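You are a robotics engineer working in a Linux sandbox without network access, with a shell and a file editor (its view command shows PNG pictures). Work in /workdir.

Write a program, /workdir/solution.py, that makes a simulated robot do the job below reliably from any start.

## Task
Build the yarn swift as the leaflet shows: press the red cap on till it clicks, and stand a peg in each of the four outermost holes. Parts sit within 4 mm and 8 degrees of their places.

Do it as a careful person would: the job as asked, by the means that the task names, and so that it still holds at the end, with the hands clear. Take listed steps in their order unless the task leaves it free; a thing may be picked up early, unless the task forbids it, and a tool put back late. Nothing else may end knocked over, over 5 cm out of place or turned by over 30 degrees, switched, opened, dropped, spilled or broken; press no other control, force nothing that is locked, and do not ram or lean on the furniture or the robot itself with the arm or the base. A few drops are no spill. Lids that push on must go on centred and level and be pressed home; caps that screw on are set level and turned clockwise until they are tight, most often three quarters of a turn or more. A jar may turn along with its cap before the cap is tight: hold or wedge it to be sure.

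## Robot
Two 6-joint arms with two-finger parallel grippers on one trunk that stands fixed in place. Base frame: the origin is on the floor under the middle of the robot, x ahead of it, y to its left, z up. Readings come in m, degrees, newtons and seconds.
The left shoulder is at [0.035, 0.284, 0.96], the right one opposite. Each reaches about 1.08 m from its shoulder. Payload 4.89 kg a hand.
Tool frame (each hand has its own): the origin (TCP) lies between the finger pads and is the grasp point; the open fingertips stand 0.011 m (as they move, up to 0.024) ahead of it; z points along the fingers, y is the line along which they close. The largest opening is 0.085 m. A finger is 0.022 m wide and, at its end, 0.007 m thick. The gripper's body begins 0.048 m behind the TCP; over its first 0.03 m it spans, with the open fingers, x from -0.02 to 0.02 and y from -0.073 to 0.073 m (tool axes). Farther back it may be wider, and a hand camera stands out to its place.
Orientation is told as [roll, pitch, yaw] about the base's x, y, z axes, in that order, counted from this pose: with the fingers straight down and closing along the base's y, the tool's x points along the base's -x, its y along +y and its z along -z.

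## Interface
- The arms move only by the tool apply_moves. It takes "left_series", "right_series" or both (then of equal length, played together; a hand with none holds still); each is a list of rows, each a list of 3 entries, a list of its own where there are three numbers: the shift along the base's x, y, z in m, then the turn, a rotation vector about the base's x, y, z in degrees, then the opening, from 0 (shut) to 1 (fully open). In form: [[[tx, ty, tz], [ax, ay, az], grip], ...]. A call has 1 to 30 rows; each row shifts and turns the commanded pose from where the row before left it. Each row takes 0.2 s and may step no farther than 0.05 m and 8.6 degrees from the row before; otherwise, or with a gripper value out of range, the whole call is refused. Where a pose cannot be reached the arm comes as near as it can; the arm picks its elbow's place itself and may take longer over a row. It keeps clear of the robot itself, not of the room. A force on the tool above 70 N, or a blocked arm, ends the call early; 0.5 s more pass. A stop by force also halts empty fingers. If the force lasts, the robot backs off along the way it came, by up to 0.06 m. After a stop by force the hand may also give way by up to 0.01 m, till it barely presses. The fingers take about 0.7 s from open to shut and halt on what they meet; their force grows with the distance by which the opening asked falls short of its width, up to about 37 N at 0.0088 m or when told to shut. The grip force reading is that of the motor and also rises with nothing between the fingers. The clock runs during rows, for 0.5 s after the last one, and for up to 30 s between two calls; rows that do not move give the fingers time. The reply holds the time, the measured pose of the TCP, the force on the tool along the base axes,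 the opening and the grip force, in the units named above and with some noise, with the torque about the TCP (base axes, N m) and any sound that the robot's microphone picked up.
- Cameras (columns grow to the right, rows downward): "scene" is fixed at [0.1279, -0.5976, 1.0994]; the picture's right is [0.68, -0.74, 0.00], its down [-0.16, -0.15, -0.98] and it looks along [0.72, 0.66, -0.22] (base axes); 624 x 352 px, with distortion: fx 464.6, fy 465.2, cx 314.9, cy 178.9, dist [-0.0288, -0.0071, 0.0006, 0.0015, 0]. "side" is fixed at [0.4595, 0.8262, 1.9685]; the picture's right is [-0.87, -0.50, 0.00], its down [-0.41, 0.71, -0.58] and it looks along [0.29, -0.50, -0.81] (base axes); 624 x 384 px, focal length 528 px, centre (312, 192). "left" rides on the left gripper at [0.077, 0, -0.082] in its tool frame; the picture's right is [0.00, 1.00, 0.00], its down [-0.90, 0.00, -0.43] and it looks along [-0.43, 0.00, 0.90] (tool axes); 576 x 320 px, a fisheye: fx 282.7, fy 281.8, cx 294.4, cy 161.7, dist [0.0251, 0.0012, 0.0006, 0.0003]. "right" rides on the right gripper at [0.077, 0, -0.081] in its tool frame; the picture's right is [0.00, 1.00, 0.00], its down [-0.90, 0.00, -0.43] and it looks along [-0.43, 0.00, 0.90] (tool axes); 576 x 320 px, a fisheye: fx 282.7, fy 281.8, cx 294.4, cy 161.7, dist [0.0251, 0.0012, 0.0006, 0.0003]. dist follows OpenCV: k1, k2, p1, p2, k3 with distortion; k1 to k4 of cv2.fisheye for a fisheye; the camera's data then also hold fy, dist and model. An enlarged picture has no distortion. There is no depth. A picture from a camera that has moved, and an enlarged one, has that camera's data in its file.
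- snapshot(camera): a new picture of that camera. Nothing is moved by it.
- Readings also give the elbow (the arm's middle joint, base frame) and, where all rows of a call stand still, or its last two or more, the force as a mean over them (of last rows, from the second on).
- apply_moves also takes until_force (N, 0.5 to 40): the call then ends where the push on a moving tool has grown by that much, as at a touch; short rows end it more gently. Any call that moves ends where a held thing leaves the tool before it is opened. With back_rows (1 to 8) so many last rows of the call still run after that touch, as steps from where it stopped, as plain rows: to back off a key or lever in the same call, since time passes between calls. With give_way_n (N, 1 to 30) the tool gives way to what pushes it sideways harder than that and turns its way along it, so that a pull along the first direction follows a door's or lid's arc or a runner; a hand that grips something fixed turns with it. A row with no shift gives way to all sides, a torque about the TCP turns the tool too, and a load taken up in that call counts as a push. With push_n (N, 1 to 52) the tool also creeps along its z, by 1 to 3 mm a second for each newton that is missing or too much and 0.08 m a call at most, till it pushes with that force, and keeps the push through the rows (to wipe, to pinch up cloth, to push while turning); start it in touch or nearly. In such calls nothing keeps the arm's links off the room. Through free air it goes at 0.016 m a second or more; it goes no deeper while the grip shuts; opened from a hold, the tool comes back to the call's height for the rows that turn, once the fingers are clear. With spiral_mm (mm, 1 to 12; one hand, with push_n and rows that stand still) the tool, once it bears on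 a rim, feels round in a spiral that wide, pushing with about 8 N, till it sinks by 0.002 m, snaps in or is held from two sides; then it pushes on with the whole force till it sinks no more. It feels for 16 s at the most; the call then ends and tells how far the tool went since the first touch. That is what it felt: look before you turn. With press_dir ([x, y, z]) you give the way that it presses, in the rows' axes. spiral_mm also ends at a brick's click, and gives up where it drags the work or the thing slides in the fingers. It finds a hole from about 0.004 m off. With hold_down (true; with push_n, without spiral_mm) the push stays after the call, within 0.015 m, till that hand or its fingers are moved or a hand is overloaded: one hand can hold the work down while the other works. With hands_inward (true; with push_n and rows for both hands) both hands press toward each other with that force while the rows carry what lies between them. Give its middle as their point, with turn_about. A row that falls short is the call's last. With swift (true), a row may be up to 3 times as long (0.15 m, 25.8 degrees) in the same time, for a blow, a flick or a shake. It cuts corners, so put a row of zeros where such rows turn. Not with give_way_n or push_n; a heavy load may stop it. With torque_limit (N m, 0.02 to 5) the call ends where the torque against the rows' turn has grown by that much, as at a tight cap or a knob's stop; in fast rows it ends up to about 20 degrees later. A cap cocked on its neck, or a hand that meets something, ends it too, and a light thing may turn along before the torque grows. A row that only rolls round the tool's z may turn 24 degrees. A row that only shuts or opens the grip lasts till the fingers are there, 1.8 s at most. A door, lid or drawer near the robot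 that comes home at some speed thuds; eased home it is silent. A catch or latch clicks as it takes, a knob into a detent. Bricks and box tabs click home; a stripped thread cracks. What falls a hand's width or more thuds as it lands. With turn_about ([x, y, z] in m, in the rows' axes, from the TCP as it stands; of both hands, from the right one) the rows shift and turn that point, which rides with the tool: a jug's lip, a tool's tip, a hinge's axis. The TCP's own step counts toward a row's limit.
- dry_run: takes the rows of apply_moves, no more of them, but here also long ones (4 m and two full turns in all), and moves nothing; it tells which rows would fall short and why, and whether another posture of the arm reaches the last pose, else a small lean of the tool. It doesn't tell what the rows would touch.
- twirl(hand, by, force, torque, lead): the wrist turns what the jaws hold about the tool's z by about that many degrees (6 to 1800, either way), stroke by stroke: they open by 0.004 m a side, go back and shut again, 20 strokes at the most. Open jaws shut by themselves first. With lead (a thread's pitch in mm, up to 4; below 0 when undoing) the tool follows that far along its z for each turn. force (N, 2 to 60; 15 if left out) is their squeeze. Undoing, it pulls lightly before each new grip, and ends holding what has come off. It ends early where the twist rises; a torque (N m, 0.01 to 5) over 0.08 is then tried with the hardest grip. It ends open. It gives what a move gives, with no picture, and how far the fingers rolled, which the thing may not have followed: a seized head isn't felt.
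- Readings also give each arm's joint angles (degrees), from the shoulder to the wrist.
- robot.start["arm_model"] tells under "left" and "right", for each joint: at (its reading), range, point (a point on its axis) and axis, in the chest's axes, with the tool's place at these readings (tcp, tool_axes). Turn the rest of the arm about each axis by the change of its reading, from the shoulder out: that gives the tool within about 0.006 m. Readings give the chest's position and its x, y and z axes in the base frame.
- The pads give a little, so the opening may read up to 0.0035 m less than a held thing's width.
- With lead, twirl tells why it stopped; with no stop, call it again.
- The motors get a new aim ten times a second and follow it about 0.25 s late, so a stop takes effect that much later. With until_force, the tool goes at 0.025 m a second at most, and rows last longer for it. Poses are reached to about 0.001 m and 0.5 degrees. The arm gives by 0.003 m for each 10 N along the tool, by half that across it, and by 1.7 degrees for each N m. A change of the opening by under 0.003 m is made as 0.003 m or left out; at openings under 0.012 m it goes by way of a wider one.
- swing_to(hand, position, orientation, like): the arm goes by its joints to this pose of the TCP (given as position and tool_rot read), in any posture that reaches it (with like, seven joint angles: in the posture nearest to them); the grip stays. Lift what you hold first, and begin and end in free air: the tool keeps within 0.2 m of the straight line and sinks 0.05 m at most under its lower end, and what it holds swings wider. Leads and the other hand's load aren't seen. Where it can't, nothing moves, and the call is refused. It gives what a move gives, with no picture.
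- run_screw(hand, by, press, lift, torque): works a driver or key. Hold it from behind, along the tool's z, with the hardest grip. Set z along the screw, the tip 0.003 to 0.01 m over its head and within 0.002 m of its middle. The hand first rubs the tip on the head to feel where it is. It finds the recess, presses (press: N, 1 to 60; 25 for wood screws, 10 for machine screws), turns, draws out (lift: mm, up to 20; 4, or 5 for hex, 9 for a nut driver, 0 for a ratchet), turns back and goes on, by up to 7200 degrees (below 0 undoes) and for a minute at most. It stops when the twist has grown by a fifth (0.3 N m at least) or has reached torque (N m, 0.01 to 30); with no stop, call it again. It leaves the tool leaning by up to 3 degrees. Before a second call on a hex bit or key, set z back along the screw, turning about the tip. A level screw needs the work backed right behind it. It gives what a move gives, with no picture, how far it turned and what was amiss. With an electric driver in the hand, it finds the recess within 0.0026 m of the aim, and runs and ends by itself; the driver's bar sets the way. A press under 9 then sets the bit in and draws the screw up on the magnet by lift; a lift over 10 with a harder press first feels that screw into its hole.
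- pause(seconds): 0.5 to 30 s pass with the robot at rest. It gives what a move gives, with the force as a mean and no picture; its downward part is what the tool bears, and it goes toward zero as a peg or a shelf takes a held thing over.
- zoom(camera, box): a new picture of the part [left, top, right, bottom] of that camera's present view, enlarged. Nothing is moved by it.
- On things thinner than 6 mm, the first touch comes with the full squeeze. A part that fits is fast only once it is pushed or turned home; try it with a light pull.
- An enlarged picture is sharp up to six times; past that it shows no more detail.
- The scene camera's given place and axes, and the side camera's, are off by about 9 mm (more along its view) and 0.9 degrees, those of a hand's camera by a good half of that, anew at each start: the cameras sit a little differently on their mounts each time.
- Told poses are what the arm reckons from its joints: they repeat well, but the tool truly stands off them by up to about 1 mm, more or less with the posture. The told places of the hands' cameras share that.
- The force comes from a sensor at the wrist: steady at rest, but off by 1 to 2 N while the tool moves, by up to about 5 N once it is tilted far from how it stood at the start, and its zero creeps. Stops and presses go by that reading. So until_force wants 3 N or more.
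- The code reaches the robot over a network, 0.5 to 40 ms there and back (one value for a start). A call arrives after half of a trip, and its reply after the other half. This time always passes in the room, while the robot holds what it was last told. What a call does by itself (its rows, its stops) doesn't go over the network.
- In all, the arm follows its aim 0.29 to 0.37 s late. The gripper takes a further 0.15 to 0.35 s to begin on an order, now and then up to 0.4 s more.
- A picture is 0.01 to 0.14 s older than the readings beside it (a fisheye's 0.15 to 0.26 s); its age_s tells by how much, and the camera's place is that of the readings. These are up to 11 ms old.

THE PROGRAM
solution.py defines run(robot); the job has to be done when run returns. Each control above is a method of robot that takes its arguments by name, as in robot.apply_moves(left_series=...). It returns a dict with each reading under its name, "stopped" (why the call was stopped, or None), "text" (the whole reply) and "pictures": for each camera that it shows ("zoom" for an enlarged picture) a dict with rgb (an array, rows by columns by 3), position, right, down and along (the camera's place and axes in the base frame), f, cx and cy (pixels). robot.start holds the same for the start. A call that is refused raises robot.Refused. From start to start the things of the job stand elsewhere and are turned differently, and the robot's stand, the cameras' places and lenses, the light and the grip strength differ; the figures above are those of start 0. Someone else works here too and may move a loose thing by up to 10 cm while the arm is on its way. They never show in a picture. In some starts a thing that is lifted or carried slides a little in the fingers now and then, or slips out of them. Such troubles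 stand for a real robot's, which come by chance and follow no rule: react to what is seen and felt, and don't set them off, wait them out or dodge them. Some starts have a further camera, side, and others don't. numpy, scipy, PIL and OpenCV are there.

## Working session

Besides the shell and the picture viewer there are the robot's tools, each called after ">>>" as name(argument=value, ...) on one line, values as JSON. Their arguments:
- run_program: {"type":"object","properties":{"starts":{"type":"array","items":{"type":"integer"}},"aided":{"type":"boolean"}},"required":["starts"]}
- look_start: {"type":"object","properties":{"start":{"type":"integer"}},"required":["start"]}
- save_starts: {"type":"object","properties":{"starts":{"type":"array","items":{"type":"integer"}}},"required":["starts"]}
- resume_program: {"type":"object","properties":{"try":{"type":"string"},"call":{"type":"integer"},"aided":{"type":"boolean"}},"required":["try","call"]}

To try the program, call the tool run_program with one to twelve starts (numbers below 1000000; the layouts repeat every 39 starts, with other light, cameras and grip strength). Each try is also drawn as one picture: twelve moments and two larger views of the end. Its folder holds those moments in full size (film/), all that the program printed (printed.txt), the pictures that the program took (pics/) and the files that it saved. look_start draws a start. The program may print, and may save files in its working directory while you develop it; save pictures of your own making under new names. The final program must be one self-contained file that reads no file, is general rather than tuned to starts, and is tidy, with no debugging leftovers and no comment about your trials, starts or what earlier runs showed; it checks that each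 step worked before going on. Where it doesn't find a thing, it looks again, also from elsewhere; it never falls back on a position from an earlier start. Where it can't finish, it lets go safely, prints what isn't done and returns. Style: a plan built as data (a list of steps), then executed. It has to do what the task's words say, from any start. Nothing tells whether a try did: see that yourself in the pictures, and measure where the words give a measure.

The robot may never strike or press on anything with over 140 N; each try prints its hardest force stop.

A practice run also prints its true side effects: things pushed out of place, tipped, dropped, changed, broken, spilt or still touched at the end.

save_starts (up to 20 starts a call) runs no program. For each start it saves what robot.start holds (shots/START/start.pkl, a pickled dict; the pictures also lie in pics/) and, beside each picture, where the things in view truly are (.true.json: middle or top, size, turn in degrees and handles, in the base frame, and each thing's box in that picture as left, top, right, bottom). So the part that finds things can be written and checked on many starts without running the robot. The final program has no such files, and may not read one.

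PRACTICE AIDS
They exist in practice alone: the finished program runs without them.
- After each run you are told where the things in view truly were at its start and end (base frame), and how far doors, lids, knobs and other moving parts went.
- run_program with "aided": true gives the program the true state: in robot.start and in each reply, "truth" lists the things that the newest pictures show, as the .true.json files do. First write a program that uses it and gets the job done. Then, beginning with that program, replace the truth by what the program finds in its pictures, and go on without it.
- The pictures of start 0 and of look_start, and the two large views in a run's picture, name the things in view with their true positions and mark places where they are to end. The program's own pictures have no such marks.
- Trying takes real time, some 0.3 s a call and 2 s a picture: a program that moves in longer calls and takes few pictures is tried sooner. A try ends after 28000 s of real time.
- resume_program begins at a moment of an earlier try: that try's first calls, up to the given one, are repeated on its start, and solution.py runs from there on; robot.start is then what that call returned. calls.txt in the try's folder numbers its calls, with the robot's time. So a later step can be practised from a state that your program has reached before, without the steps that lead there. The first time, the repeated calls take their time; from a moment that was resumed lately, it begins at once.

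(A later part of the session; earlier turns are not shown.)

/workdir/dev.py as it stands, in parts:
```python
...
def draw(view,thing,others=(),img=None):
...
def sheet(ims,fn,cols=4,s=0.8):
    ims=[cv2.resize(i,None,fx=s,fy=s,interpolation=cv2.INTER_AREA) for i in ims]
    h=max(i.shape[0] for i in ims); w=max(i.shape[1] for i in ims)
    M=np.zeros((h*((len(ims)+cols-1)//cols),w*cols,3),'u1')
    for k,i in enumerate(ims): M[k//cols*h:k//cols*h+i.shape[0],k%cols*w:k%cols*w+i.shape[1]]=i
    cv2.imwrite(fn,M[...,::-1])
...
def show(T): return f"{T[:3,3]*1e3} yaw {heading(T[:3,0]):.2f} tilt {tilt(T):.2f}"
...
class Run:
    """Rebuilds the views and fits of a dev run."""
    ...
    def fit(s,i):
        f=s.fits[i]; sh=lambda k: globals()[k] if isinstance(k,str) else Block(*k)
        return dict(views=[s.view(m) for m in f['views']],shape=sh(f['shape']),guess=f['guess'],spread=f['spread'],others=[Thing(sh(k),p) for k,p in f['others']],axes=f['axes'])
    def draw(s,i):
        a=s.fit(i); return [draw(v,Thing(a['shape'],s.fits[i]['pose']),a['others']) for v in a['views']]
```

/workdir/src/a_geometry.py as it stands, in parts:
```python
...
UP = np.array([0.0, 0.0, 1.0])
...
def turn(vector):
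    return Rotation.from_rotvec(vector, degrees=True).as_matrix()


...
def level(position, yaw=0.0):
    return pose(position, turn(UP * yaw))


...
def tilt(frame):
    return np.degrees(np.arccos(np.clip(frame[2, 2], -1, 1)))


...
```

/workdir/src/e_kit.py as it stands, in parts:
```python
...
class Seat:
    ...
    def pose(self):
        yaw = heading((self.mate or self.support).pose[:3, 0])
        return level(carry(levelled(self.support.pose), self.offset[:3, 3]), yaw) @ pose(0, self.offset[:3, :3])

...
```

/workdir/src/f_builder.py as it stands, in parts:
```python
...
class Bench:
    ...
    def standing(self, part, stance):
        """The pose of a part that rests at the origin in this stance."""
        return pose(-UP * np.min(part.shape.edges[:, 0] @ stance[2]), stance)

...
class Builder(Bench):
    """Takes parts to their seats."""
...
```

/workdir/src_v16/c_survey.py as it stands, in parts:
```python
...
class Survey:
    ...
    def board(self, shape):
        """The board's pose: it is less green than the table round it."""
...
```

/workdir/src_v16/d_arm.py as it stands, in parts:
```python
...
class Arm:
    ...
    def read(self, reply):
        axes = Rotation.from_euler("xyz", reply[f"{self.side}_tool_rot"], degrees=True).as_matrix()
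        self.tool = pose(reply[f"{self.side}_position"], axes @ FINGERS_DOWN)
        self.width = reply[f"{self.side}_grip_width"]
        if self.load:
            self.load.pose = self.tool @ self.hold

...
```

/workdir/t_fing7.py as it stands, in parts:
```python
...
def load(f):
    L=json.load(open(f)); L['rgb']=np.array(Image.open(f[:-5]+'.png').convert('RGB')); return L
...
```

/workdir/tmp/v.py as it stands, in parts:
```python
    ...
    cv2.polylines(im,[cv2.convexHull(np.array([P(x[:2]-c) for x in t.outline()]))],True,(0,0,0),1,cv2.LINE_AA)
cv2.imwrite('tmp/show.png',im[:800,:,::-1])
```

```bash
cd /workdir; for s in 78 79 82 84; do echo == $s; grep -A40 DROPPED runs/018_start$s/debug.txt | grep -E "DROPPED|fit|FOLLOW|SURV" | sed -e 's/  */ /g' | cut -c1-200 | tail -22; done; ls runs/018_start78 runs/018_start78/film
```

```text
== 78
[ 196.1 #102] fit36 CROSS_FOOT [100, 102] sup 0.13 [1036.51 242.85 764.42] yaw -35.8 tilt 2.0 d [-14.58 0.15 -0.47] [-0.08 1.51 0.23] | cross foot err [158.51 -15.15 -6.58] yaw 10.0 tilt 90 0.3s
[ 196.1 #102] FOLLOW_UP cross foot [1062. 170. 763.54] yaw 14.0 tilt 0.0
[ 201.4 #106] fit37 CROSS_FOOT [104, 106] sup 0.14 [1055.13 165.48 756.23] yaw 14.1 tilt 1.7 d [-7.75 -2.72 -7.31] [0.15 1.67 0.09] | yarn swift project board err [165.13 70.48 3.23] yaw -90.0 tilt 0 
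[ 201.4 #106] fit38 CROSS_FOOT [104, 106] sup 0.13 [1036.86 161. 767.75] yaw 14.2 tilt 1.8 d [-18.82 0.1 -0.17] [0.05 0.14 0.13] | yarn swift project board err [146.86 66. 14.75] yaw -90.0 tilt 0 0.8s
[ 201.4 #106] FOLLOW_UP cross foot [1146. 191. 763.54] yaw -2.0 tilt 0.0
[ 207.1 #110] fit39 CROSS_FOOT [108, 110] sup 0.10 [1156.78 182.82 757.3 ] yaw -5.7 tilt 1.3 d [11.06 -7.8 -6.24] [-0.86 0.92 -3.74] | yarn swift leaflet err [ -42.22 92.82 -115.7 ] yaw -89.0 tilt 0 0
[ 207.1 #110] SURVEY 
[ 225.8 #123] FOLLOW_UP cross foot [882. 260. 763.54] yaw 10.0 tilt 0.0
[ 235.0 #128] fit40 CROSS_FOOT [126, 128] sup 0.37 [882.81 269.98 754.75] yaw 10.0 tilt 0.2 d [ 2.53 9.69 -8.79] [-0.16 -0.13 0.01] | cross foot err [ 4.81 11.98 -16.25] yaw 10.0 tilt 90 1.0s
[ 235.0 #128] fit41 CROSS_FOOT [126, 128] sup 0.27 [879.63 262.09 764.09] yaw 11.3 tilt 1.4 d [-4.5 -7.21 0.19] [0.06 1.54 1.3 ] | cross foot err [ 1.63 4.09 -6.91] yaw 10.0 tilt 90 0.9s
[ 235.0 #128] FOLLOW_UP cross foot [1059. 230. 763.54] yaw -30.0 tilt 0.0
[ 241.8 #132] fit42 CROSS_FOOT [130, 132] sup 0.15 [1066.28 221.96 760.47] yaw -35.7 tilt 0.5 d [10.33 -3.32 -3.07] [-0.43 -0.16 -5.68] | cross foot err [188.28 -36.04 -10.53] yaw 10.0 tilt 90 0.5s
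[ 241.8 #132] fit43 CROSS_FOOT [130, 132] sup 0.14 [1052.49 231.56 763.61] yaw -35.9 tilt 2.6 d [-16.81 -0.24 -0.43] [ 0.42 2.77 -0.25] | cross foot err [174.49 -26.44 -7.39] yaw 10.0 tilt 90 0.3s
[ 241.8 #132] FOLLOW_UP cross foot [1059. 170. 763.54] yaw 14.0 tilt 0.0
[ 247.2 #136] fit44 CROSS_FOOT [134, 136] sup 0.16 [1053.22 162.69 757.27] yaw 13.7 tilt 1.7 d [-7.38 -5.69 -6.27] [ 0.06 1.68 -0.32] | yarn swift project board err [163.22 67.69 4.27] yaw -90.0 tilt 
[ 247.2 #136] fit45 CROSS_FOOT [134, 136] sup 0.14 [1054.32 162.76 767.33] yaw 13.6 tilt 1.9 d [ 1.09 -0.2 0.01] [ 0.09 0.22 -0.1 ] | yarn swift project board err [164.32 67.76 14.33] yaw -90.0 tilt 0
[ 247.2 #136] FOLLOW_UP cross foot [1146. 191. 763.54] yaw -2.0 tilt 0.0
[ 253.2 #140] fit46 CROSS_FOOT [138, 140] sup 0.08 [1144.96 191.17 763.28] yaw -2.7 tilt 0.3 d [-1.05 0.13 -0.27] [-0.25 0.09 -0.65] | yarn swift leaflet err [ -54.04 101.17 -109.72] yaw -89.0 tilt 0 
[ 253.2 #140] fit47 CROSS_FOOT [138, 140] sup 0.09 [1157.78 183.81 755.85] yaw -6.4 tilt 0.6 d [13.15 -6.75 0.01] [-0.19 0.3 -3.75] | yarn swift leaflet err [ -41.22 93.81 -117.15] yaw -89.0 tilt 0 0.
[ 256.0 #141] FOLLOW_UP cross foot [884.61 94.8 763.64] yaw 45.1 tilt 0.0
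[ 263.6 #145] fit48 CROSS_FOOT [143, 145] sup 0.12 [884.57 95.76 751.29] yaw 45.3 tilt 0.4 d [ 0.65 0.71 -12.35] [ 0.36 -0.23 0.26] | yarn swift project board err [-5.43 0.76 -1.71] yaw -90.0 tilt 0 0
[ 263.6 #145] fit49 CROSS_FOOT [143, 145] sup 0.10 [879.53 90.04 763.91] yaw 45.7 tilt 0.1 d [ -6.96 0.25 -15.73] [-0.04 0.06 0.58] | yarn swift project board err [-10.47 -4.96 10.91] yaw -90.0 tilt 0
== 79
[ 317.2 #149] DROPPED collar [ 762.4 -164.6 874.5]
[ 321.7 #152] FOLLOW_UP collar [835.98 44.8 833.48] yaw -45.0 tilt 0.0
[ 328.1 #156] fit62 COLLAR [154, 156] sup 0.47 [835.63 44.95 817.71] yaw -45.0 tilt 3.3 d [ -0.35 -0.15 -15.77] [-2.54 -2.13 0. ] | swift arm err [-0.37 -0.05 1.71] yaw -45.0 tilt 0 1.0s
[ 328.1 #156] fit63 COLLAR [154, 156] sup 0.17 [822.25 52.54 851.44] yaw -44.4 tilt 12.3 d [-15.18 -4.25 1.96] [10.27 6.79 0. ] | swift arm err [-13.75 7.54 35.44] yaw -45.0 tilt 0 0.7s
[ 328.1 #156] SURVEY 
[ 350.3 #170] FOLLOW_UP collar [ 762. -166. 757.97] yaw 0.0 tilt 0.0
[ 357.4 #174] fit64 COLLAR [172, 174] sup 0.97 [ 766.25 -165.91 755.62] yaw 0.0 tilt 0.1 d [ 4.25 0.09 -2.35] [-0.02 -0.1 -0. ] | brass collar err [ 0.25 0.09 -1.38] yaw -84.0 tilt 0 3.2s
[ 357.4 #174] fit65 COLLAR [172, 174] sup 0.33 [ 763.39 -166.73 759.18] yaw -176.6 tilt 99.9 d [ 5.8 -0.73 1.39] [-6.74 9.91 -0. ] | brass collar err [-2.61 -0.73 2.18] yaw -84.0 tilt 0 4.4s
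[ 357.4 #174] fit66 COLLAR [172, 174] sup 0.33 [ 765.05 -165.8 756.93] yaw -138.9 tilt 97.0 d [ 8.04 -2.02 2.29] [7.77 7.02 0. ] | brass collar err [-0.95 0.2 -0.07] yaw -84.0 tilt 0 3.5s
[ 357.4 #174] fit67 COLLAR [172, 174] sup 0.19 [ 770.32 -172.32 749.29] yaw -81.4 tilt 92.8 d [15.68 -8.32 -6.32] [-17.28 2.81 0. ] | brass collar err [ 4.32 -6.32 -7.71] yaw -84.0 tilt 0 1.5s
[ 357.4 #174] fit68 COLLAR [172, 174] sup 0.35 [ 763.89 -162.81 760.08] yaw 132.5 tilt 84.3 d [ 4.89 -3.59 0.92] [ 4.9 -5.73 0. ] | brass collar err [-2.11 3.19 3.08] yaw -84.0 tilt 0 2.4s
[ 373.8 #179] fit69 SPINDLE_FOOT [177, 179] sup 0.78 [835.79 44.55 763.89] yaw -45.0 tilt 0.0 d [ 0.05 -0.31 0.41] [ 0. -0.02 0.04] | spindle foot err [ 0.79 -0.45 0.89] yaw -45.0 tilt 0 1.5s
[ 373.8 #179] fit70 LOWER_ARM [177, 179] sup 0.95 [835.75 45.32 817.12] yaw -45.0 tilt 0.1 d [-0.23 0.05 0.11] [-0. -0.06 -0.02] | swift arm err [-0.25 0.32 1.12] yaw -45.0 tilt 0 1.6s
[ 373.8 #179] fit71 UPPER_ARM [177, 179] sup 0.86 [836.45 44.95 816.56] yaw 44.9 tilt 0.1 d [ 0.33 0.01 -0.11] [-0.02 0.06 0.04] | swift arm err [ 0.45 -0.05 0.56] yaw -45.0 tilt 0 2.8s
[ 381.9 #182] fit72 COLLAR [182] sup 0.96 [ 766.26 -166.19 757.53] yaw 0.0 tilt 0.1 d [ 0.01 -0.29 1.91] [-0.03 0.04 0. ] | brass collar err [ 0.26 -0.19 0.53] yaw -84.0 tilt 0 0.9s
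[ 392.0 #187] fit73 COLLAR [187] sup 0.95 [835.9 44.61 878.91] yaw -14.9 tilt 0.0 d [ 0.42 -0.35 0.06] [ 0.02 -0.03 -0. ] | brass collar err [-0.1 0.61 0.91] yaw -98.0 tilt 0 0.2s
[ 392.0 #187] fit74 COLLAR [187] sup 0.95 [835.88 44.62 878.92] yaw -14.9 tilt 0.0 d [ 0.43 -0.35 0.04] [ 0.04 -0.01 -0.01] | brass collar err [-0.12 0.62 0.92] yaw -98.0 tilt 0 0.2s
[ 392.0 #187] fit75 SPINDLE_FOOT [187] sup 0.72 [835.43 45.21 763.74] yaw -45.1 tilt 0.0 d [-0.72 0.2 -0.15] [-0.02 -0. -0.14] | spindle foot err [0.43 0.21 0.74] yaw -45.0 tilt 0 0.2s
[ 403.2 #193] fit76 COLLAR [193] sup 0.94 [836.26 45.05 833.75] yaw -14.8 tilt 0.1 d [ 0.41 -0.16 -0.36] [-0.06 -0.03 0. ] | brass collar err [0.26 0.05 0.75] yaw -99.0 tilt 0 0.3s
== 82
[ 354.3 #164] fit54 LOWER_ARM [162, 164] sup 0.94 [885.46 45.74 816.41] yaw -41.5 tilt 0.0 d [-0.16 0.4 -0.12] [-0.01 0.02 3.44] | swift arm err [0.46 0.74 0.41] yaw -41.0 tilt 0 1.8s
[ 361.6 #167] fit55 UPPER_ARM [167] sup 1.00 [882.29 224.58 758.4 ] yaw 16.8 tilt 0.2 d [-0.19 -0.4 0.31] [ 0. 0. -0.13] | swift arm err [ 0.29 -0.42 0.4 ] yaw 17.0 tilt 180 0.3s
[ 372.3 #172] fit56 UPPER_ARM [172] sup 0.96 [885.29 45.53 879.16] yaw 48.6 tilt 0.3 d [ 0. -0.21 0.81] [-0.04 0.18 -0.13] | swift arm err [ 0.29 -0.47 0.16] yaw 48.0 tilt 180 0.3s
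[ 372.3 #172] fit57 UPPER_ARM [172] sup 0.96 [885.29 45.54 879.14] yaw 48.6 tilt 0.3 d [-0.01 -0.21 0.84] [-0.06 0.18 -0.12] | swift arm err [ 0.29 -0.46 0.14] yaw 48.0 tilt 180 0.5s
[ 372.3 #172] fit58 SPINDLE_FOOT [172] sup 0.97 [885.17 45.57 763.21] yaw -44.9 tilt 0.0 d [ 0. -0.14 -0.07] [ 0. -0. 0.] | spindle foot err [0.17 0.57 0.21] yaw -45.0 tilt 0 0.7s
[ 391.5 #181] fit59 UPPER_ARM [181] sup 0.97 [885.09 45.36 816.19] yaw 48.6 tilt 0.1 d [ 0.06 0.06 -0.13] [0.01 0.12 0.02] | swift arm err [0.09 0.36 0.19] yaw -41.0 tilt 0 0.2s
[ 520.2 #238] DROPPED peg 1 [954.1 80. 923. ]
[ 524.4 #241] FOLLOW_UP peg 1 [984.13 158.68 861.16] yaw 48.6 tilt 0.0
[ 529.6 #245] fit81 PEG [243, 245] sup 0.24 [987.38 168.61 880.53] yaw 48.3 tilt 9.0 d [ 9.59 4.13 19.37] [-3.94 8.14 0. ] | yarn peg err [-15.62 57.61 122.53] yaw -43.0 tilt 88 1.5s
[ 529.6 #245] fit82 PEG [243, 245] sup 0.22 [975.65 174.13 889.99] yaw 48.4 tilt 7.5 d [ 5.97 16.58 12.83] [-3.44 6.62 -0. ] | yarn peg err [-27.35 63.13 131.99] yaw -43.0 tilt 88 0.9s
[ 529.6 #245] SURVEY 
[ 551.4 #260] FOLLOW_UP peg 1 [1002. 110. 759.95] yaw 42.0 tilt 90.0
[ 562.4 #265] fit83 PEG [263, 265] sup 0.67 [1003.95 107.18 761.78] yaw -135.9 tilt 93.1 d [-1.83 -3.4 -0.44] [-4.2 3.14 0. ] | yarn peg err [ 0.95 -3.82 3.78] yaw -43.0 tilt 88 0.5s
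[ 562.4 #265] fit84 PEG [263, 265] sup 0.72 [1004.24 108.11 762.34] yaw -135.6 tilt 87.9 d [-2.39 2.91 -0.4 ] [-4.74 -2.09 -0. ] | yarn peg err [ 1.24 -2.89 4.34] yaw -43.0 tilt 88 0.5s
[ 576.1 #269] fit85 SPINDLE_FOOT [267, 269] sup 0.75 [885.17 45.74 763.06] yaw -44.9 tilt 0.0 d [ 0.26 0.07 -0.08] [0.01 0. 0.06] | spindle foot err [0.17 0.74 0.06] yaw -45.0 tilt 0 4.3s
[ 576.1 #269] fit86 LOWER_ARM [267, 269] sup 0.94 [885.2 45.97 816.42] yaw -41.3 tilt 0.0 d [-0.03 -0.08 0.06] [ 0. 0.01 -0.08] | swift arm err [ 0.2 -0.03 0.42] yaw 48.0 tilt 180 3.5s
[ 576.1 #269] fit87 UPPER_ARM [267, 269] sup 0.95 [885.01 45.9 816.14] yaw 48.6 tilt 0.0 d [-0.11 -0.04 -0.01] [-0. -0.05 -0. ] | swift arm err [ 0.01 -0.1 0.14] yaw 48.0 tilt 180 2.8s
[ 586.7 #272] fit88 PEG [272] sup 0.98 [ 874.84 -230.13 803.43] yaw 0.0 tilt 0.2 d [-0.38 0.28 0.67] [0.24 0.1 0. ] | yarn peg err [-0.16 -0.13 0.43] yaw -90.0 tilt 0 0.6s
[ 599.5 #277] fit89 PEG [277] sup 0.92 [984.08 158.91 892.55] yaw 33.6 tilt 0.6 d [-0.75 -0.25 0.33] [ 0.06 -0.28 -0.06] | yarn peg err [ 0.08 -0.09 0.55] yaw -56.0 tilt 1 0.5s
[ 599.5 #277] fit90 PEG [277] sup 0.93 [984.6 158.8 892.36] yaw 33.7 tilt 0.4 d [-1. -0.25 0.84] [ 0.06 -0.06 -0.07] | yarn peg err [ 0.6 -0.2 0.36] yaw -56.0 tilt 1 0.6s
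[ 599.5 #277] fit91 UPPER_ARM [277] sup 0.85 [885.09 44.96 816.25] yaw 48.5 tilt 0.0 d [-0.65 -0.69 0.11] [-0.01 0. -0.02] | swift arm err [ 0.09 -0.04 0.25] yaw -41.0 tilt 0 1.0s
[ 609.7 #283] fit92 PEG [283] sup 0.94 [983.78 158.19 861.54] yaw 33.6 tilt 0.2 d [ 0.46 0.46 -2.67] [-0.16 0.06 0. ] | yarn peg err [-0.22 0.19 0.54] yaw -56.0 tilt 0 0.2s
== 84
[ 627.7 #287] fit96 PEG [285, 287] sup 0.05 [ 850.2 -294.58 761.06] yaw -133.1 tilt 90.8 d [-1.61 10. -1.5 ] [-9.83 0.77 0. ] | yarn peg err [ 25.2 -17.58 -42.94] yaw -90.0 tilt 5 0.6s
[ 627.7 #287] fit97 PEG [285, 287] sup 0.01 [ 858.79 -301.97 759.94] yaw 40.6 tilt 90.5 d [-0.48 1.25 0.06] [2.88 0.5 0. ] | yarn peg err [ 33.79 -24.97 -44.06] yaw -90.0 tilt 5 0.5s
[ 627.7 #287] FOLLOW_UP peg 4 [1098. 170. 759.46] yaw 62.0 tilt 90.0
[ 627.7 #287] FOLLOW_UP peg 4 [1053. -28. 800.96] yaw 0.0 tilt 0.0
[ 634.0 #291] fit98 PEG [289, 291] sup 0.22 [1061.79 -18.59 795.08] yaw 0.0 tilt 1.3 d [ 8.79 9.41 -5.88] [1.28 0.29 0. ] | yarn swift leaflet err [-93.21 -87.59 -77.92] yaw -92.0 tilt 0 2.0s
[ 634.0 #291] SURVEY 
[ 652.4 #304] FOLLOW_UP peg 4 [ 843. -301. 800.96] yaw 0.0 tilt 0.0
[ 668.5 #310] fit99 PEG [307, 310] sup 0.51 [ 837.43 -289.99 801.62] yaw -0.4 tilt 11.6 d [-5.57 11.01 0.66] [-10.76 4.38 -0. ] | yarn peg err [ 12.43 -12.99 -2.38] yaw -90.0 tilt 5 3.5s
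[ 668.5 #310] FOLLOW_UP peg 4 [ 858. -301. 759.46] yaw 42.0 tilt 90.0
[ 678.1 #314] fit100 PEG [312, 314] sup 0.04 [ 850.04 -296.91 759.68] yaw 47.2 tilt 89.9 d [-0.22 8.37 -3.18] [-10.41 -0.1 0. ] | yarn peg err [ 25.04 -19.91 -44.32] yaw -90.0 tilt 5 0.7s
[ 678.1 #314] fit101 PEG [312, 314] sup 0.04 [ 859.91 -291.4 765.84] yaw 46.8 tilt 95.2 d [-6.39 -5.86 -7.84] [-9.62 5.22 -0. ] | yarn peg err [ 34.91 -14.4 -38.16] yaw -90.0 tilt 5 0.5s
[ 678.1 #314] FOLLOW_UP peg 4 [1098. 167. 759.46] yaw 62.0 tilt 90.0
[ 678.1 #314] FOLLOW_UP peg 4 [1074. 164. 800.96] yaw 0.0 tilt 0.0
[ 690.2 #319] fit102 PEG [317, 319] sup 0.24 [1076.35 160.39 807.48] yaw -0.1 tilt 18.4 d [ 2.35 -3.61 6.52] [-0.64 18.42 0. ] | yarn swift leaflet err [-78.65 91.39 -65.52] yaw -92.0 tilt 0 0.5s
[ 692.5 #320] FOLLOW_UP peg 4 [942.54 -60.48 861.2 ] yaw -44.6 tilt 0.0
[ 704.2 #325] fit103 PEG [323, 325] sup 0.24 [941.65 -66.48 859.63] yaw -44.1 tilt 13.9 d [ 3.58 -4.9 -1.57] [ -4.18 -13.3 0. ] | spindle cap err [ 105.65 -111.48 6.63] yaw 127.0 tilt 0 0.5s
[ 704.2 #325] fit104 PEG [323, 325] sup 0.24 [940.23 -62.41 881.2 ] yaw -44.8 tilt 11.9 d [-0.3 -3. 4. ] [-11.76 1.79 0. ] | spindle cap err [ 104.23 -107.41 28.2 ] yaw 127.0 tilt 0 0.8s
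[ 704.2 #325] SURVEY 
[ 722.4 #338] FOLLOW_UP peg 4 [ 843. -301. 800.96] yaw 0.0 tilt 0.0
[ 739.1 #344] fit105 PEG [341, 344] sup 0.53 [ 838.34 -286.02 800.31] yaw -0.2 tilt 8.0 d [-4.66 14.98 -0.64] [-7.41 3.14 0. ] | yarn peg err [13.34 -9.02 -3.69] yaw -90.0 tilt 5 2.0s
[ 739.1 #344] FOLLOW_UP peg 4 [ 858. -301. 759.46] yaw 42.0 tilt 90.0
[ 748.6 #348] fit106 PEG [346, 348] sup 0.03 [ 849. -292.46 757.88] yaw -132.8 tilt 92.4 d [ 1.58 12.37 -0.97] [-10.33 2.39 0. ] | yarn peg err [ 24. -15.46 -46.12] yaw -90.0 tilt 5 2.3s
runs/018_start78:
calls.txt
debug.txt
film
film.png
fits.pkl
pics
printed.txt
solution.py

runs/018_start78/film:
00_0s.png
01_42s.png
02_73s.png
03_113s.png
04_166s.png
05_239s.png
06_298s.png
07_414s.png
08_573s.png
09_751s.png
10_833s.png
11_940s.png
```

```bash
cd /workdir && python3 - <<'E'
exec(open('dev.py').read())
ims=[]
ims+=[v.lens['rgb'] for v in Run('018_start78').fit(40)['views']]
ims+=Run('018_start82').draw(84)
ims+=[v.lens['rgb'] for v in Run('018_start84').fit(99)['views']]
r=Run('018_start79'); L=open(r.d+'/debug.txt').read()
m=L[L.index('DROPPED cap'):]; print('\n'.join(l[:190] for l in re.sub(' +',' ',m).split('\n') if re.search('fit|FOLLOW|SURV|DROPP',l))[:3500])
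i=int(re.search(r'SURVEY.*?fit(\d+)',m,re.S)[1]); ims+=r.draw(i)
sheet(ims,'tmp/show.png',cols=4,s=.6)
E
```

```text
Traceback (most recent call last):
  File "<stdin>", line 7, in <module>
ValueError: substring not found
```

View /workdir/tmp/show.png

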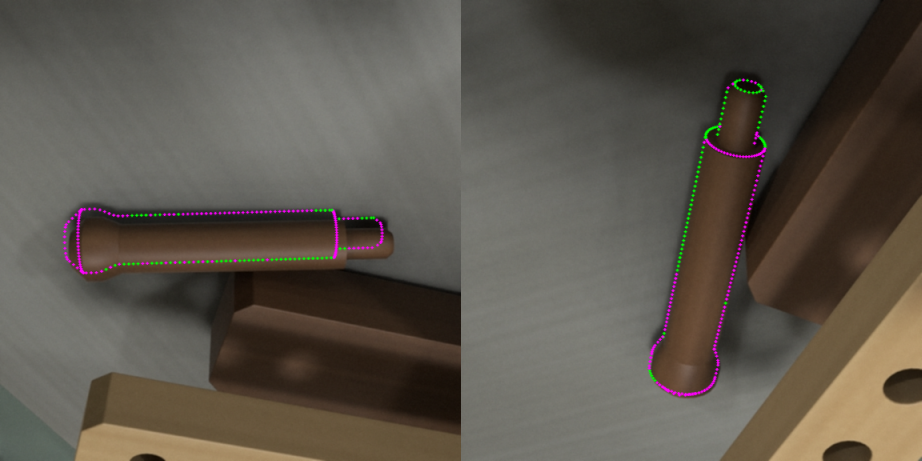

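```bash
cd /workdir && python3 - <<'E'
exec(open('dev.py').read())
ims=[]
ims+=[v.lens['rgb'] for v in Run('018_start78').fit(40)['views']]
ims+=Run('018_start82').draw(84)
ims+=[v.lens['rgb'] for v in Run('018_start84').fit(99)['views']]
r=Run('018_start79'); L=open(r.d+'/debug.txt').read()
m=L[L.index('TRANSFER cap'):]; print('\n'.join(l[:190] for l in re.sub(' +',' ',m).split('\n') if re.search('fit|FOLLOW|SURV|DROPP|TRANS|left the',l))[:5500])
i=int(re.search(r'SURVEY.*?fit(\d+)',m,re.S)[1]); ims+=r.draw(i)
sheet(ims,'tmp/show.png',cols=4,s=.6)
E
```

```text
TRANSFER cap right cost 4.1 pick [ 871.35 -341.19 777.56] y-15 l10 seat [835.43 45.21 857.74] real 689
[ 415.2 #198] fit77 SPINDLE_FOOT [196, 198] sup 0.85 [834.43 44.47 762.68] yaw -45.1 tilt 0.0 d [-0.18 -1.23 -1.06] [-0. -0.02 0.04] | spindle foot err [-0.57 -0.53 -0.32] yaw -45.0 tilt 0 1
[ 415.2 #198] fit78 LOWER_ARM [196, 198] sup 0.93 [834.57 45.24 815.59] yaw -45.0 tilt 0.0 d [ 0.13 0.13 -0.32] [-0. 0.03 0.1 ] | swift arm err [-1.43 0.24 -0.41] yaw -45.0 tilt 0 1.6s
[ 415.2 #198] fit79 UPPER_ARM [196, 198] sup 0.95 [835.47 44.88 815.03] yaw 44.9 tilt 0.0 d [ 0.16 -0.13 0. ] [0. 0.05 0.01] | swift arm err [-0.53 -0.12 -0.97] yaw -45.0 tilt 0 1.8s
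[ 425.4 #201] fit80 CAP [201] sup 0.00 [ 874.05 -341.95 759.28] yaw -0.0 tilt 0.2 d [0. 0. 0.] [0. 0. 0.] | spindle cap err [ 0.05 0.05 -0.72] yaw -138.0 tilt 0 0.0s
[ 432.7 #205] fit81 CAP [203, 205] sup 0.99 [ 874.54 -341.61 758.73] yaw -0.0 tilt 0.1 d [ 0.49 0.34 -0.54] [ 0.02 -0.16 0. ] | spindle cap err [ 0.54 0.39 -1.27] yaw -138.0 tilt 0 1.5s
[ 432.7 #205] fit82 CAP [203, 205] sup 0.99 [ 874.2 -341.77 760.2 ] yaw -0.0 tilt 0.5 d [-0.34 -0.15 -1.29] [ 0.31 -0.42 0. ] | spindle cap err [0.2 0.23 0.2 ] yaw -138.0 tilt 0 1.9s
[ 447.5 #210] move right 22 {} [ 880.2 -170. 905.3] F [0.5, 0.1, 0.0] T [0.02, 0.07, 0.01] w 0.0 ['heard: thud', 'stopped in row 11 (right hand): the held thing left the tool; the commanded 
[ 447.5 #210] !! place the cap left the fingers
[ 447.5 #210] !! transfer the cap left the fingers
[ 450.6 #212] FOLLOW_UP cap [834.43 44.47 856.68] yaw -45.1 tilt 0.0
[ 461.4 #217] fit83 CAP [215, 217] sup 0.46 [833.1 45.01 836.53] yaw -45.1 tilt 3.1 d [ -1.32 -0.56 -20.15] [ 1.5 -2.7 -0. ] | brass collar err [-2.9 0.01 3.53] yaw -99.0 tilt 0 2.4s
[ 461.4 #217] fit84 CAP [215, 217] sup 0.22 [833.66 43.15 876.82] yaw -45.0 tilt 7.6 d [ 0.4 -1.47 4.13] [ 1.34 7.47 -0. ] | brass collar err [-2.34 -1.85 43.82] yaw -99.0 tilt 0 1.0s
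[ 461.4 #217] SURVEY 
[ 483.1 #232] FOLLOW_UP cap [ 855. -199. 761.47] yaw 0.0 tilt 0.0
[ 493.6 #236] fit85 CAP [234, 236] sup 0.35 [ 856.18 -203.48 757.51] yaw 0.0 tilt 2.2 d [ 1.18 -4.48 -3.96] [-2.04 -0.94 0. ] | spindle cap err [-0.82 -0.48 -6.49] yaw -75.0 tilt 129 2.0s
[ 493.6 #236] fit86 CAP [234, 236] sup 0.25 [ 856.28 -203.38 753.54] yaw -0.0 tilt 177.1 d [1.28 4.38 7.93] [-2.93 -0.28 -0. ] | spindle cap err [ -0.72 -0.38 -10.46] yaw -75.0 tilt 129 1.4s
[ 493.6 #236] fit87 CAP [234, 236] sup 0.46 [ 854.92 -207.04 752.66] yaw -0.2 tilt 87.9 d [10.31 -8.04 -0.08] [ 0.4 -2.12 -0. ] | spindle cap err [ -2.08 -4.04 -11.34] yaw -75.0 tilt 129 1.0
[ 493.6 #236] fit88 CAP [234, 236] sup 0.34 [ 859.93 -198.4 758.07] yaw -136.2 tilt 93.7 d [ 4.9 -3.06 3.9 ] [2.47 3.7 0. ] | spindle cap err [ 2.93 4.6 -5.93] yaw -75.0 tilt 129 0.8s
[ 493.6 #236] fit89 CAP [234, 236] sup 0.24 [ 856.25 -200.77 762.68] yaw -91.6 tilt 103.0 d [ 0.3 -1.25 -1.77] [ 3.09 13.05 0. ] | spindle cap err [-0.75 2.23 -1.32] yaw -75.0 tilt 129 0.5s
[ 493.6 #236] fit90 CAP [234, 236] sup 0.34 [ 857.9 -204.76 760.62] yaw 131.8 tilt 81.9 d [ 2.36 2.02 -6.12] [ 6.49 -8.08 0. ] | spindle cap err [ 0.9 -1.76 -3.38] yaw -75.0 tilt 129 0.9s
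[ 493.6 #236] fit91 CAP [234, 236] sup 0.34 [ 855.04 -200.27 764.39] yaw -177.8 tilt 88.8 d [-1.42 1.27 -0.04] [-4.42 -1.17 0. ] | spindle cap err [-1.96 2.73 0.39] yaw -75.0 tilt 129 1.9s
[ 493.6 #236] fit92 CAP [234, 236] sup 0.46 [ 857.17 -203.59 764.1 ] yaw 42.0 tilt 91.9 d [-1.13 4.77 1.71] [5.92 1.87 0. ] | spindle cap err [ 0.17 -0.59 0.1 ] yaw -75.0 tilt 129 2.4s
[ 493.6 #236] fit93 CAP [234, 236] sup 0.38 [ 855.85 -202.49 762.1 ] yaw -90.6 tilt 83.4 d [0.87 0.85 3.49] [ 1.11 -6.59 0. ] | spindle cap err [-1.15 0.51 -1.9 ] yaw -75.0 tilt 129 1.9s
[ 493.6 #236] fit94 CAP [234, 236] sup 0.28 [ 859.67 -204.24 764.81] yaw 135.2 tilt 94.7 d [-1.84 -0.4 7. ] [-0.48 4.74 -0. ] | spindle cap err [ 2.67 -1.24 0.81] yaw -75.0 tilt 129 2.8s
[ 493.6 #236] SURVEY 
[ 520.5 #249] FOLLOW_UP cap [ 855. -202. 761.47] yaw 0.0 tilt 0.0
[ 533.3 #254] fit95 CAP [252, 254] sup 0.43 [ 856.5 -204.49 758.76] yaw 0.1 tilt 9.0 d [ 1.5 -2.49 -2.71] [-8.96 -0.89 -0. ] | spindle cap err [-0.5 -1.49 -5.24] yaw -75.0 tilt 129 1.6s
[ 533.3 #254] fit96 CAP [252, 254] sup 0.25 [ 856.66 -204.61 750.88] yaw 0.0 tilt 178.3 d [ 1.66 2.61 10.59] [-1.67 0.27 0. ] | spindle cap err [ -0.34 -1.61 -13.12] yaw -75.0 tilt 129 1.7s
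[ 533.3 #254] fit97 CAP [252, 254] sup 0.47 [ 854.71 -202.65 762.3 ] yaw -0.0 tilt 88.3 d [ 0.68 -0.65 -0.29] [ 0.09 -1.71 0. ] | spindle cap err [-2.29 0.35 -1.7 ] yaw -75.0 tilt 129 1.2s
[ 533.3 #254] fit98 CAP [252, 254] sup 0.21 [ 855.98 -203.27 761.66] yaw -135.5 tilt 91.1 d [ 1.31 -1.59 -0.21] [ 1.06 1.14 -0. ] | spindle cap err [-1.02 -0.27 -2.34] yaw -75.0 tilt 129 0.5
[ 533.3 #254] fit99 CAP [252, 254] sup 0.37 [ 856.48 -203.16 758.05] yaw -90.8 tilt 95.6 d [ 4.92 -1.48 -1.16] [ 1.63 5.59 -0. ] | spindle cap err [-0.52 -0.16 -5.95] yaw -75.0 tilt 129 0.9s
[ 533.3 #254] fit100 CAP [252, 254] sup 0.37 [ 857.6 -203.06 764.04] yaw 133.0 tilt 86.9 d [-1.07 -1.08 -2.59] [ 4.02 -3.07 -0. ] | spindle cap err [ 0.6 -0.06 0.04] yaw -75.0 tilt 129 1.0s
[ 533.3 #254] fit101 CAP [252, 254] sup 0.32 [ 854.63 -202.46 762.59] yaw 0.4 tilt 90.5 d [0.38 0.46 0.37] [-0.7 0.53 -0. ] | spindle cap err [-2.37 0.54 -1.41] yaw -75.0 tilt 129 0.9s
[ 533.3 #254] fit102 CAP [252, 254] sup 0.47 [ 857.38 -203.49 763.87] yaw 42.1 tilt 92.7 d [-0.89 2.74 -0.63] [5.73 2.74 0. ] | spindle cap err [ 0.38 -0.49 -0.13] yaw -75.0 tilt 129 2.0s
[ 533.3 #25
```

View /workdir/tmp/show.png

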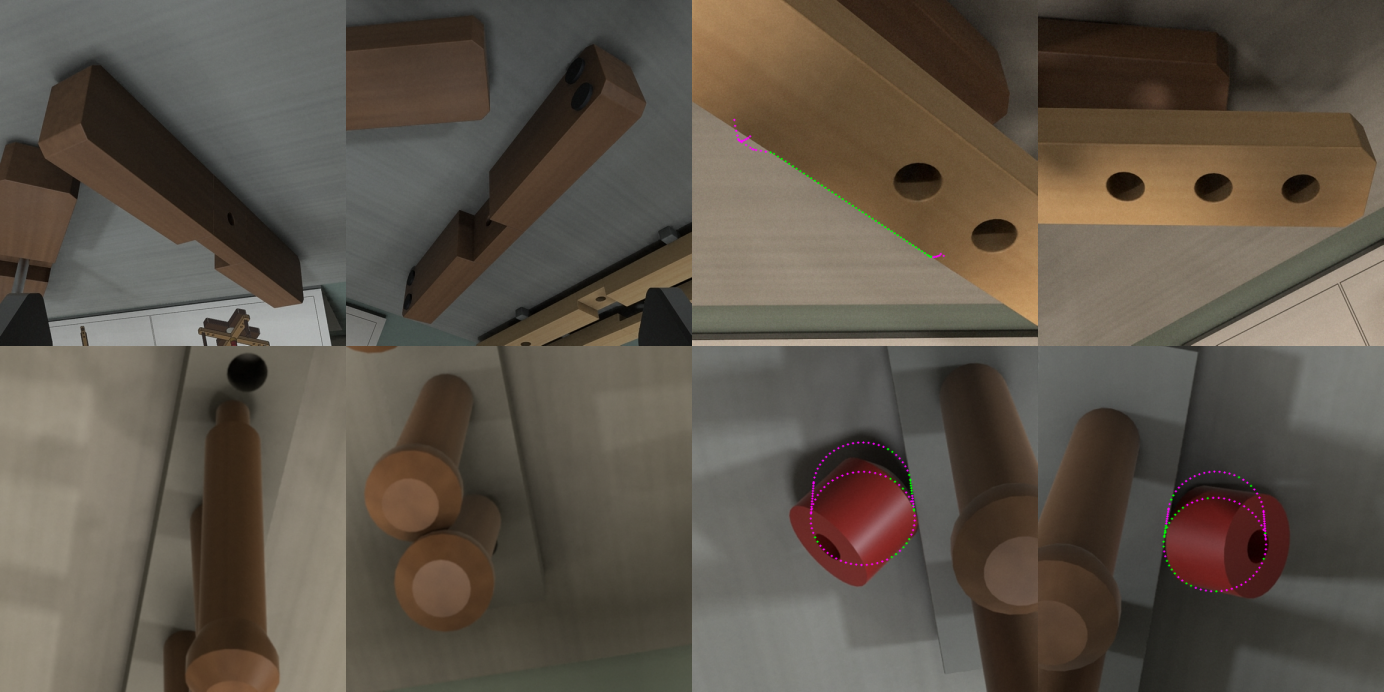

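```bash
cd /workdir && cat > t_ask.py <<'E'
exec(open('dev.py').read())
d='runs/'+sys.argv[1]; r=Run(d); L=open(d+'/debug.txt').read(); truth=np.array(eval(sys.argv[2])); sp=eval(sys.argv[3]); leans=eval(sys.argv[4])
class R: start=pickle.load(open('shots/0/start.pkl','rb'))
b=Builder(R); b.height=.749; b.board.pose=level((.86,0,.745))
for i in map(int,sys.argv[5:]):
    a=r.fit(i); part=[p for p in b.parts.values() if p.shape is a['shape']][0]; spot=level((*a['guess'][:2,3],.749)); t=time.time(); res=[]
    for lean,yaw in product(leans,range(0,360,45)):
        g=spot@b.standing(part,turn(UP*yaw)@turn([0,lean,0])); f=fit(a['views'],part.shape,g,sp,a['others'],g[:3,:3])
        res.append((f.support,lean,yaw,tilt(f.pose),f.pose[:3,3]*1e3-truth))
    res.sort(key=lambda x:-x[0]); print(i,f'{time.time()-t:.0f}s')
    for x in res[:6]: print('   %.2f from %d %d tilt %.0f'%x[:4],x[4])
E
(python3 t_ask.py 018_start79 857,-203,764 9,9,9,12,12,.1 25,65,115,150 85 95 > tmp/a1.txt 2>&1 &) ; python3 t_ask.py 018_start84 828,-302,818 9,9,9,12,12,.1 22,70,110 99 105; sleep 10; cat tmp/a1.txt
```

```text
99 13s
   0.91 from 22 90 tilt 18 [-0.31 -0.66 -0.17]
   0.61 from 22 135 tilt 28 [ -3.08   6.89 -11.7 ]
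   0.49 from 70 90 tilt 64 [  7.48   3.79 -42.2 ]
   0.45 from 70 135 tilt 45 [  0.1  -12.71 -41.68]
   0.44 from 110 270 tilt 116 [  7.94  10.53 -36.07]
   0.42 from 110 90 tilt 100 [  7.57   9.73 -41.44]
105 12s
   0.64 from 22 90 tilt 15 [-0.67 -1.05 -4.17]
   0.63 from 22 135 tilt 29 [-2.74  5.95 -7.91]
   0.57 from 70 90 tilt 65 [  7.22   2.3  -43.9 ]
   0.54 from 110 270 tilt 120 [  7.7   12.   -37.39]
   0.48 from 22 270 tilt 4 [  9.26  21.31 -17.23]
   0.47 from 22 45 tilt 10 [ 10.49  11.08 -22.65]
```

```bash
cd /workdir && sleep 45; cat tmp/a1.txt; grep -E "CAP " runs/01[678]*/debug.txt | grep -oE "tilt [0-9]+ [0-9.]+s" | cut -d' ' -f2 | sort -n | uniq -c
```

```text
85 21s
   0.93 from 150 225 tilt 131 [ 0.74  0.25 -2.15]
   0.93 from 150 180 tilt 131 [ 0.65  0.42 -2.1 ]
   0.93 from 115 180 tilt 128 [ 0.38  0.41 -1.9 ]
   0.92 from 115 225 tilt 128 [ 0.54  0.12 -1.94]
   0.86 from 65 45 tilt 51 [3.45 1.4  0.55]
   0.82 from 65 0 tilt 54 [3.04 1.23 0.04]
95 20s
   0.92 from 115 180 tilt 128 [ 0.57  0.35 -1.87]
   0.92 from 150 225 tilt 131 [ 0.91  0.19 -2.09]
   0.92 from 150 180 tilt 131 [ 0.83  0.36 -2.06]
   0.91 from 115 225 tilt 128 [ 0.71  0.07 -1.89]
   0.85 from 25 45 tilt 48 [3.82 1.48 0.8 ]
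   0.85 from 65 45 tilt 52 [3.58 1.33 0.56]
    499 0
     10 1
     36 90
      2 91
    140 129
```

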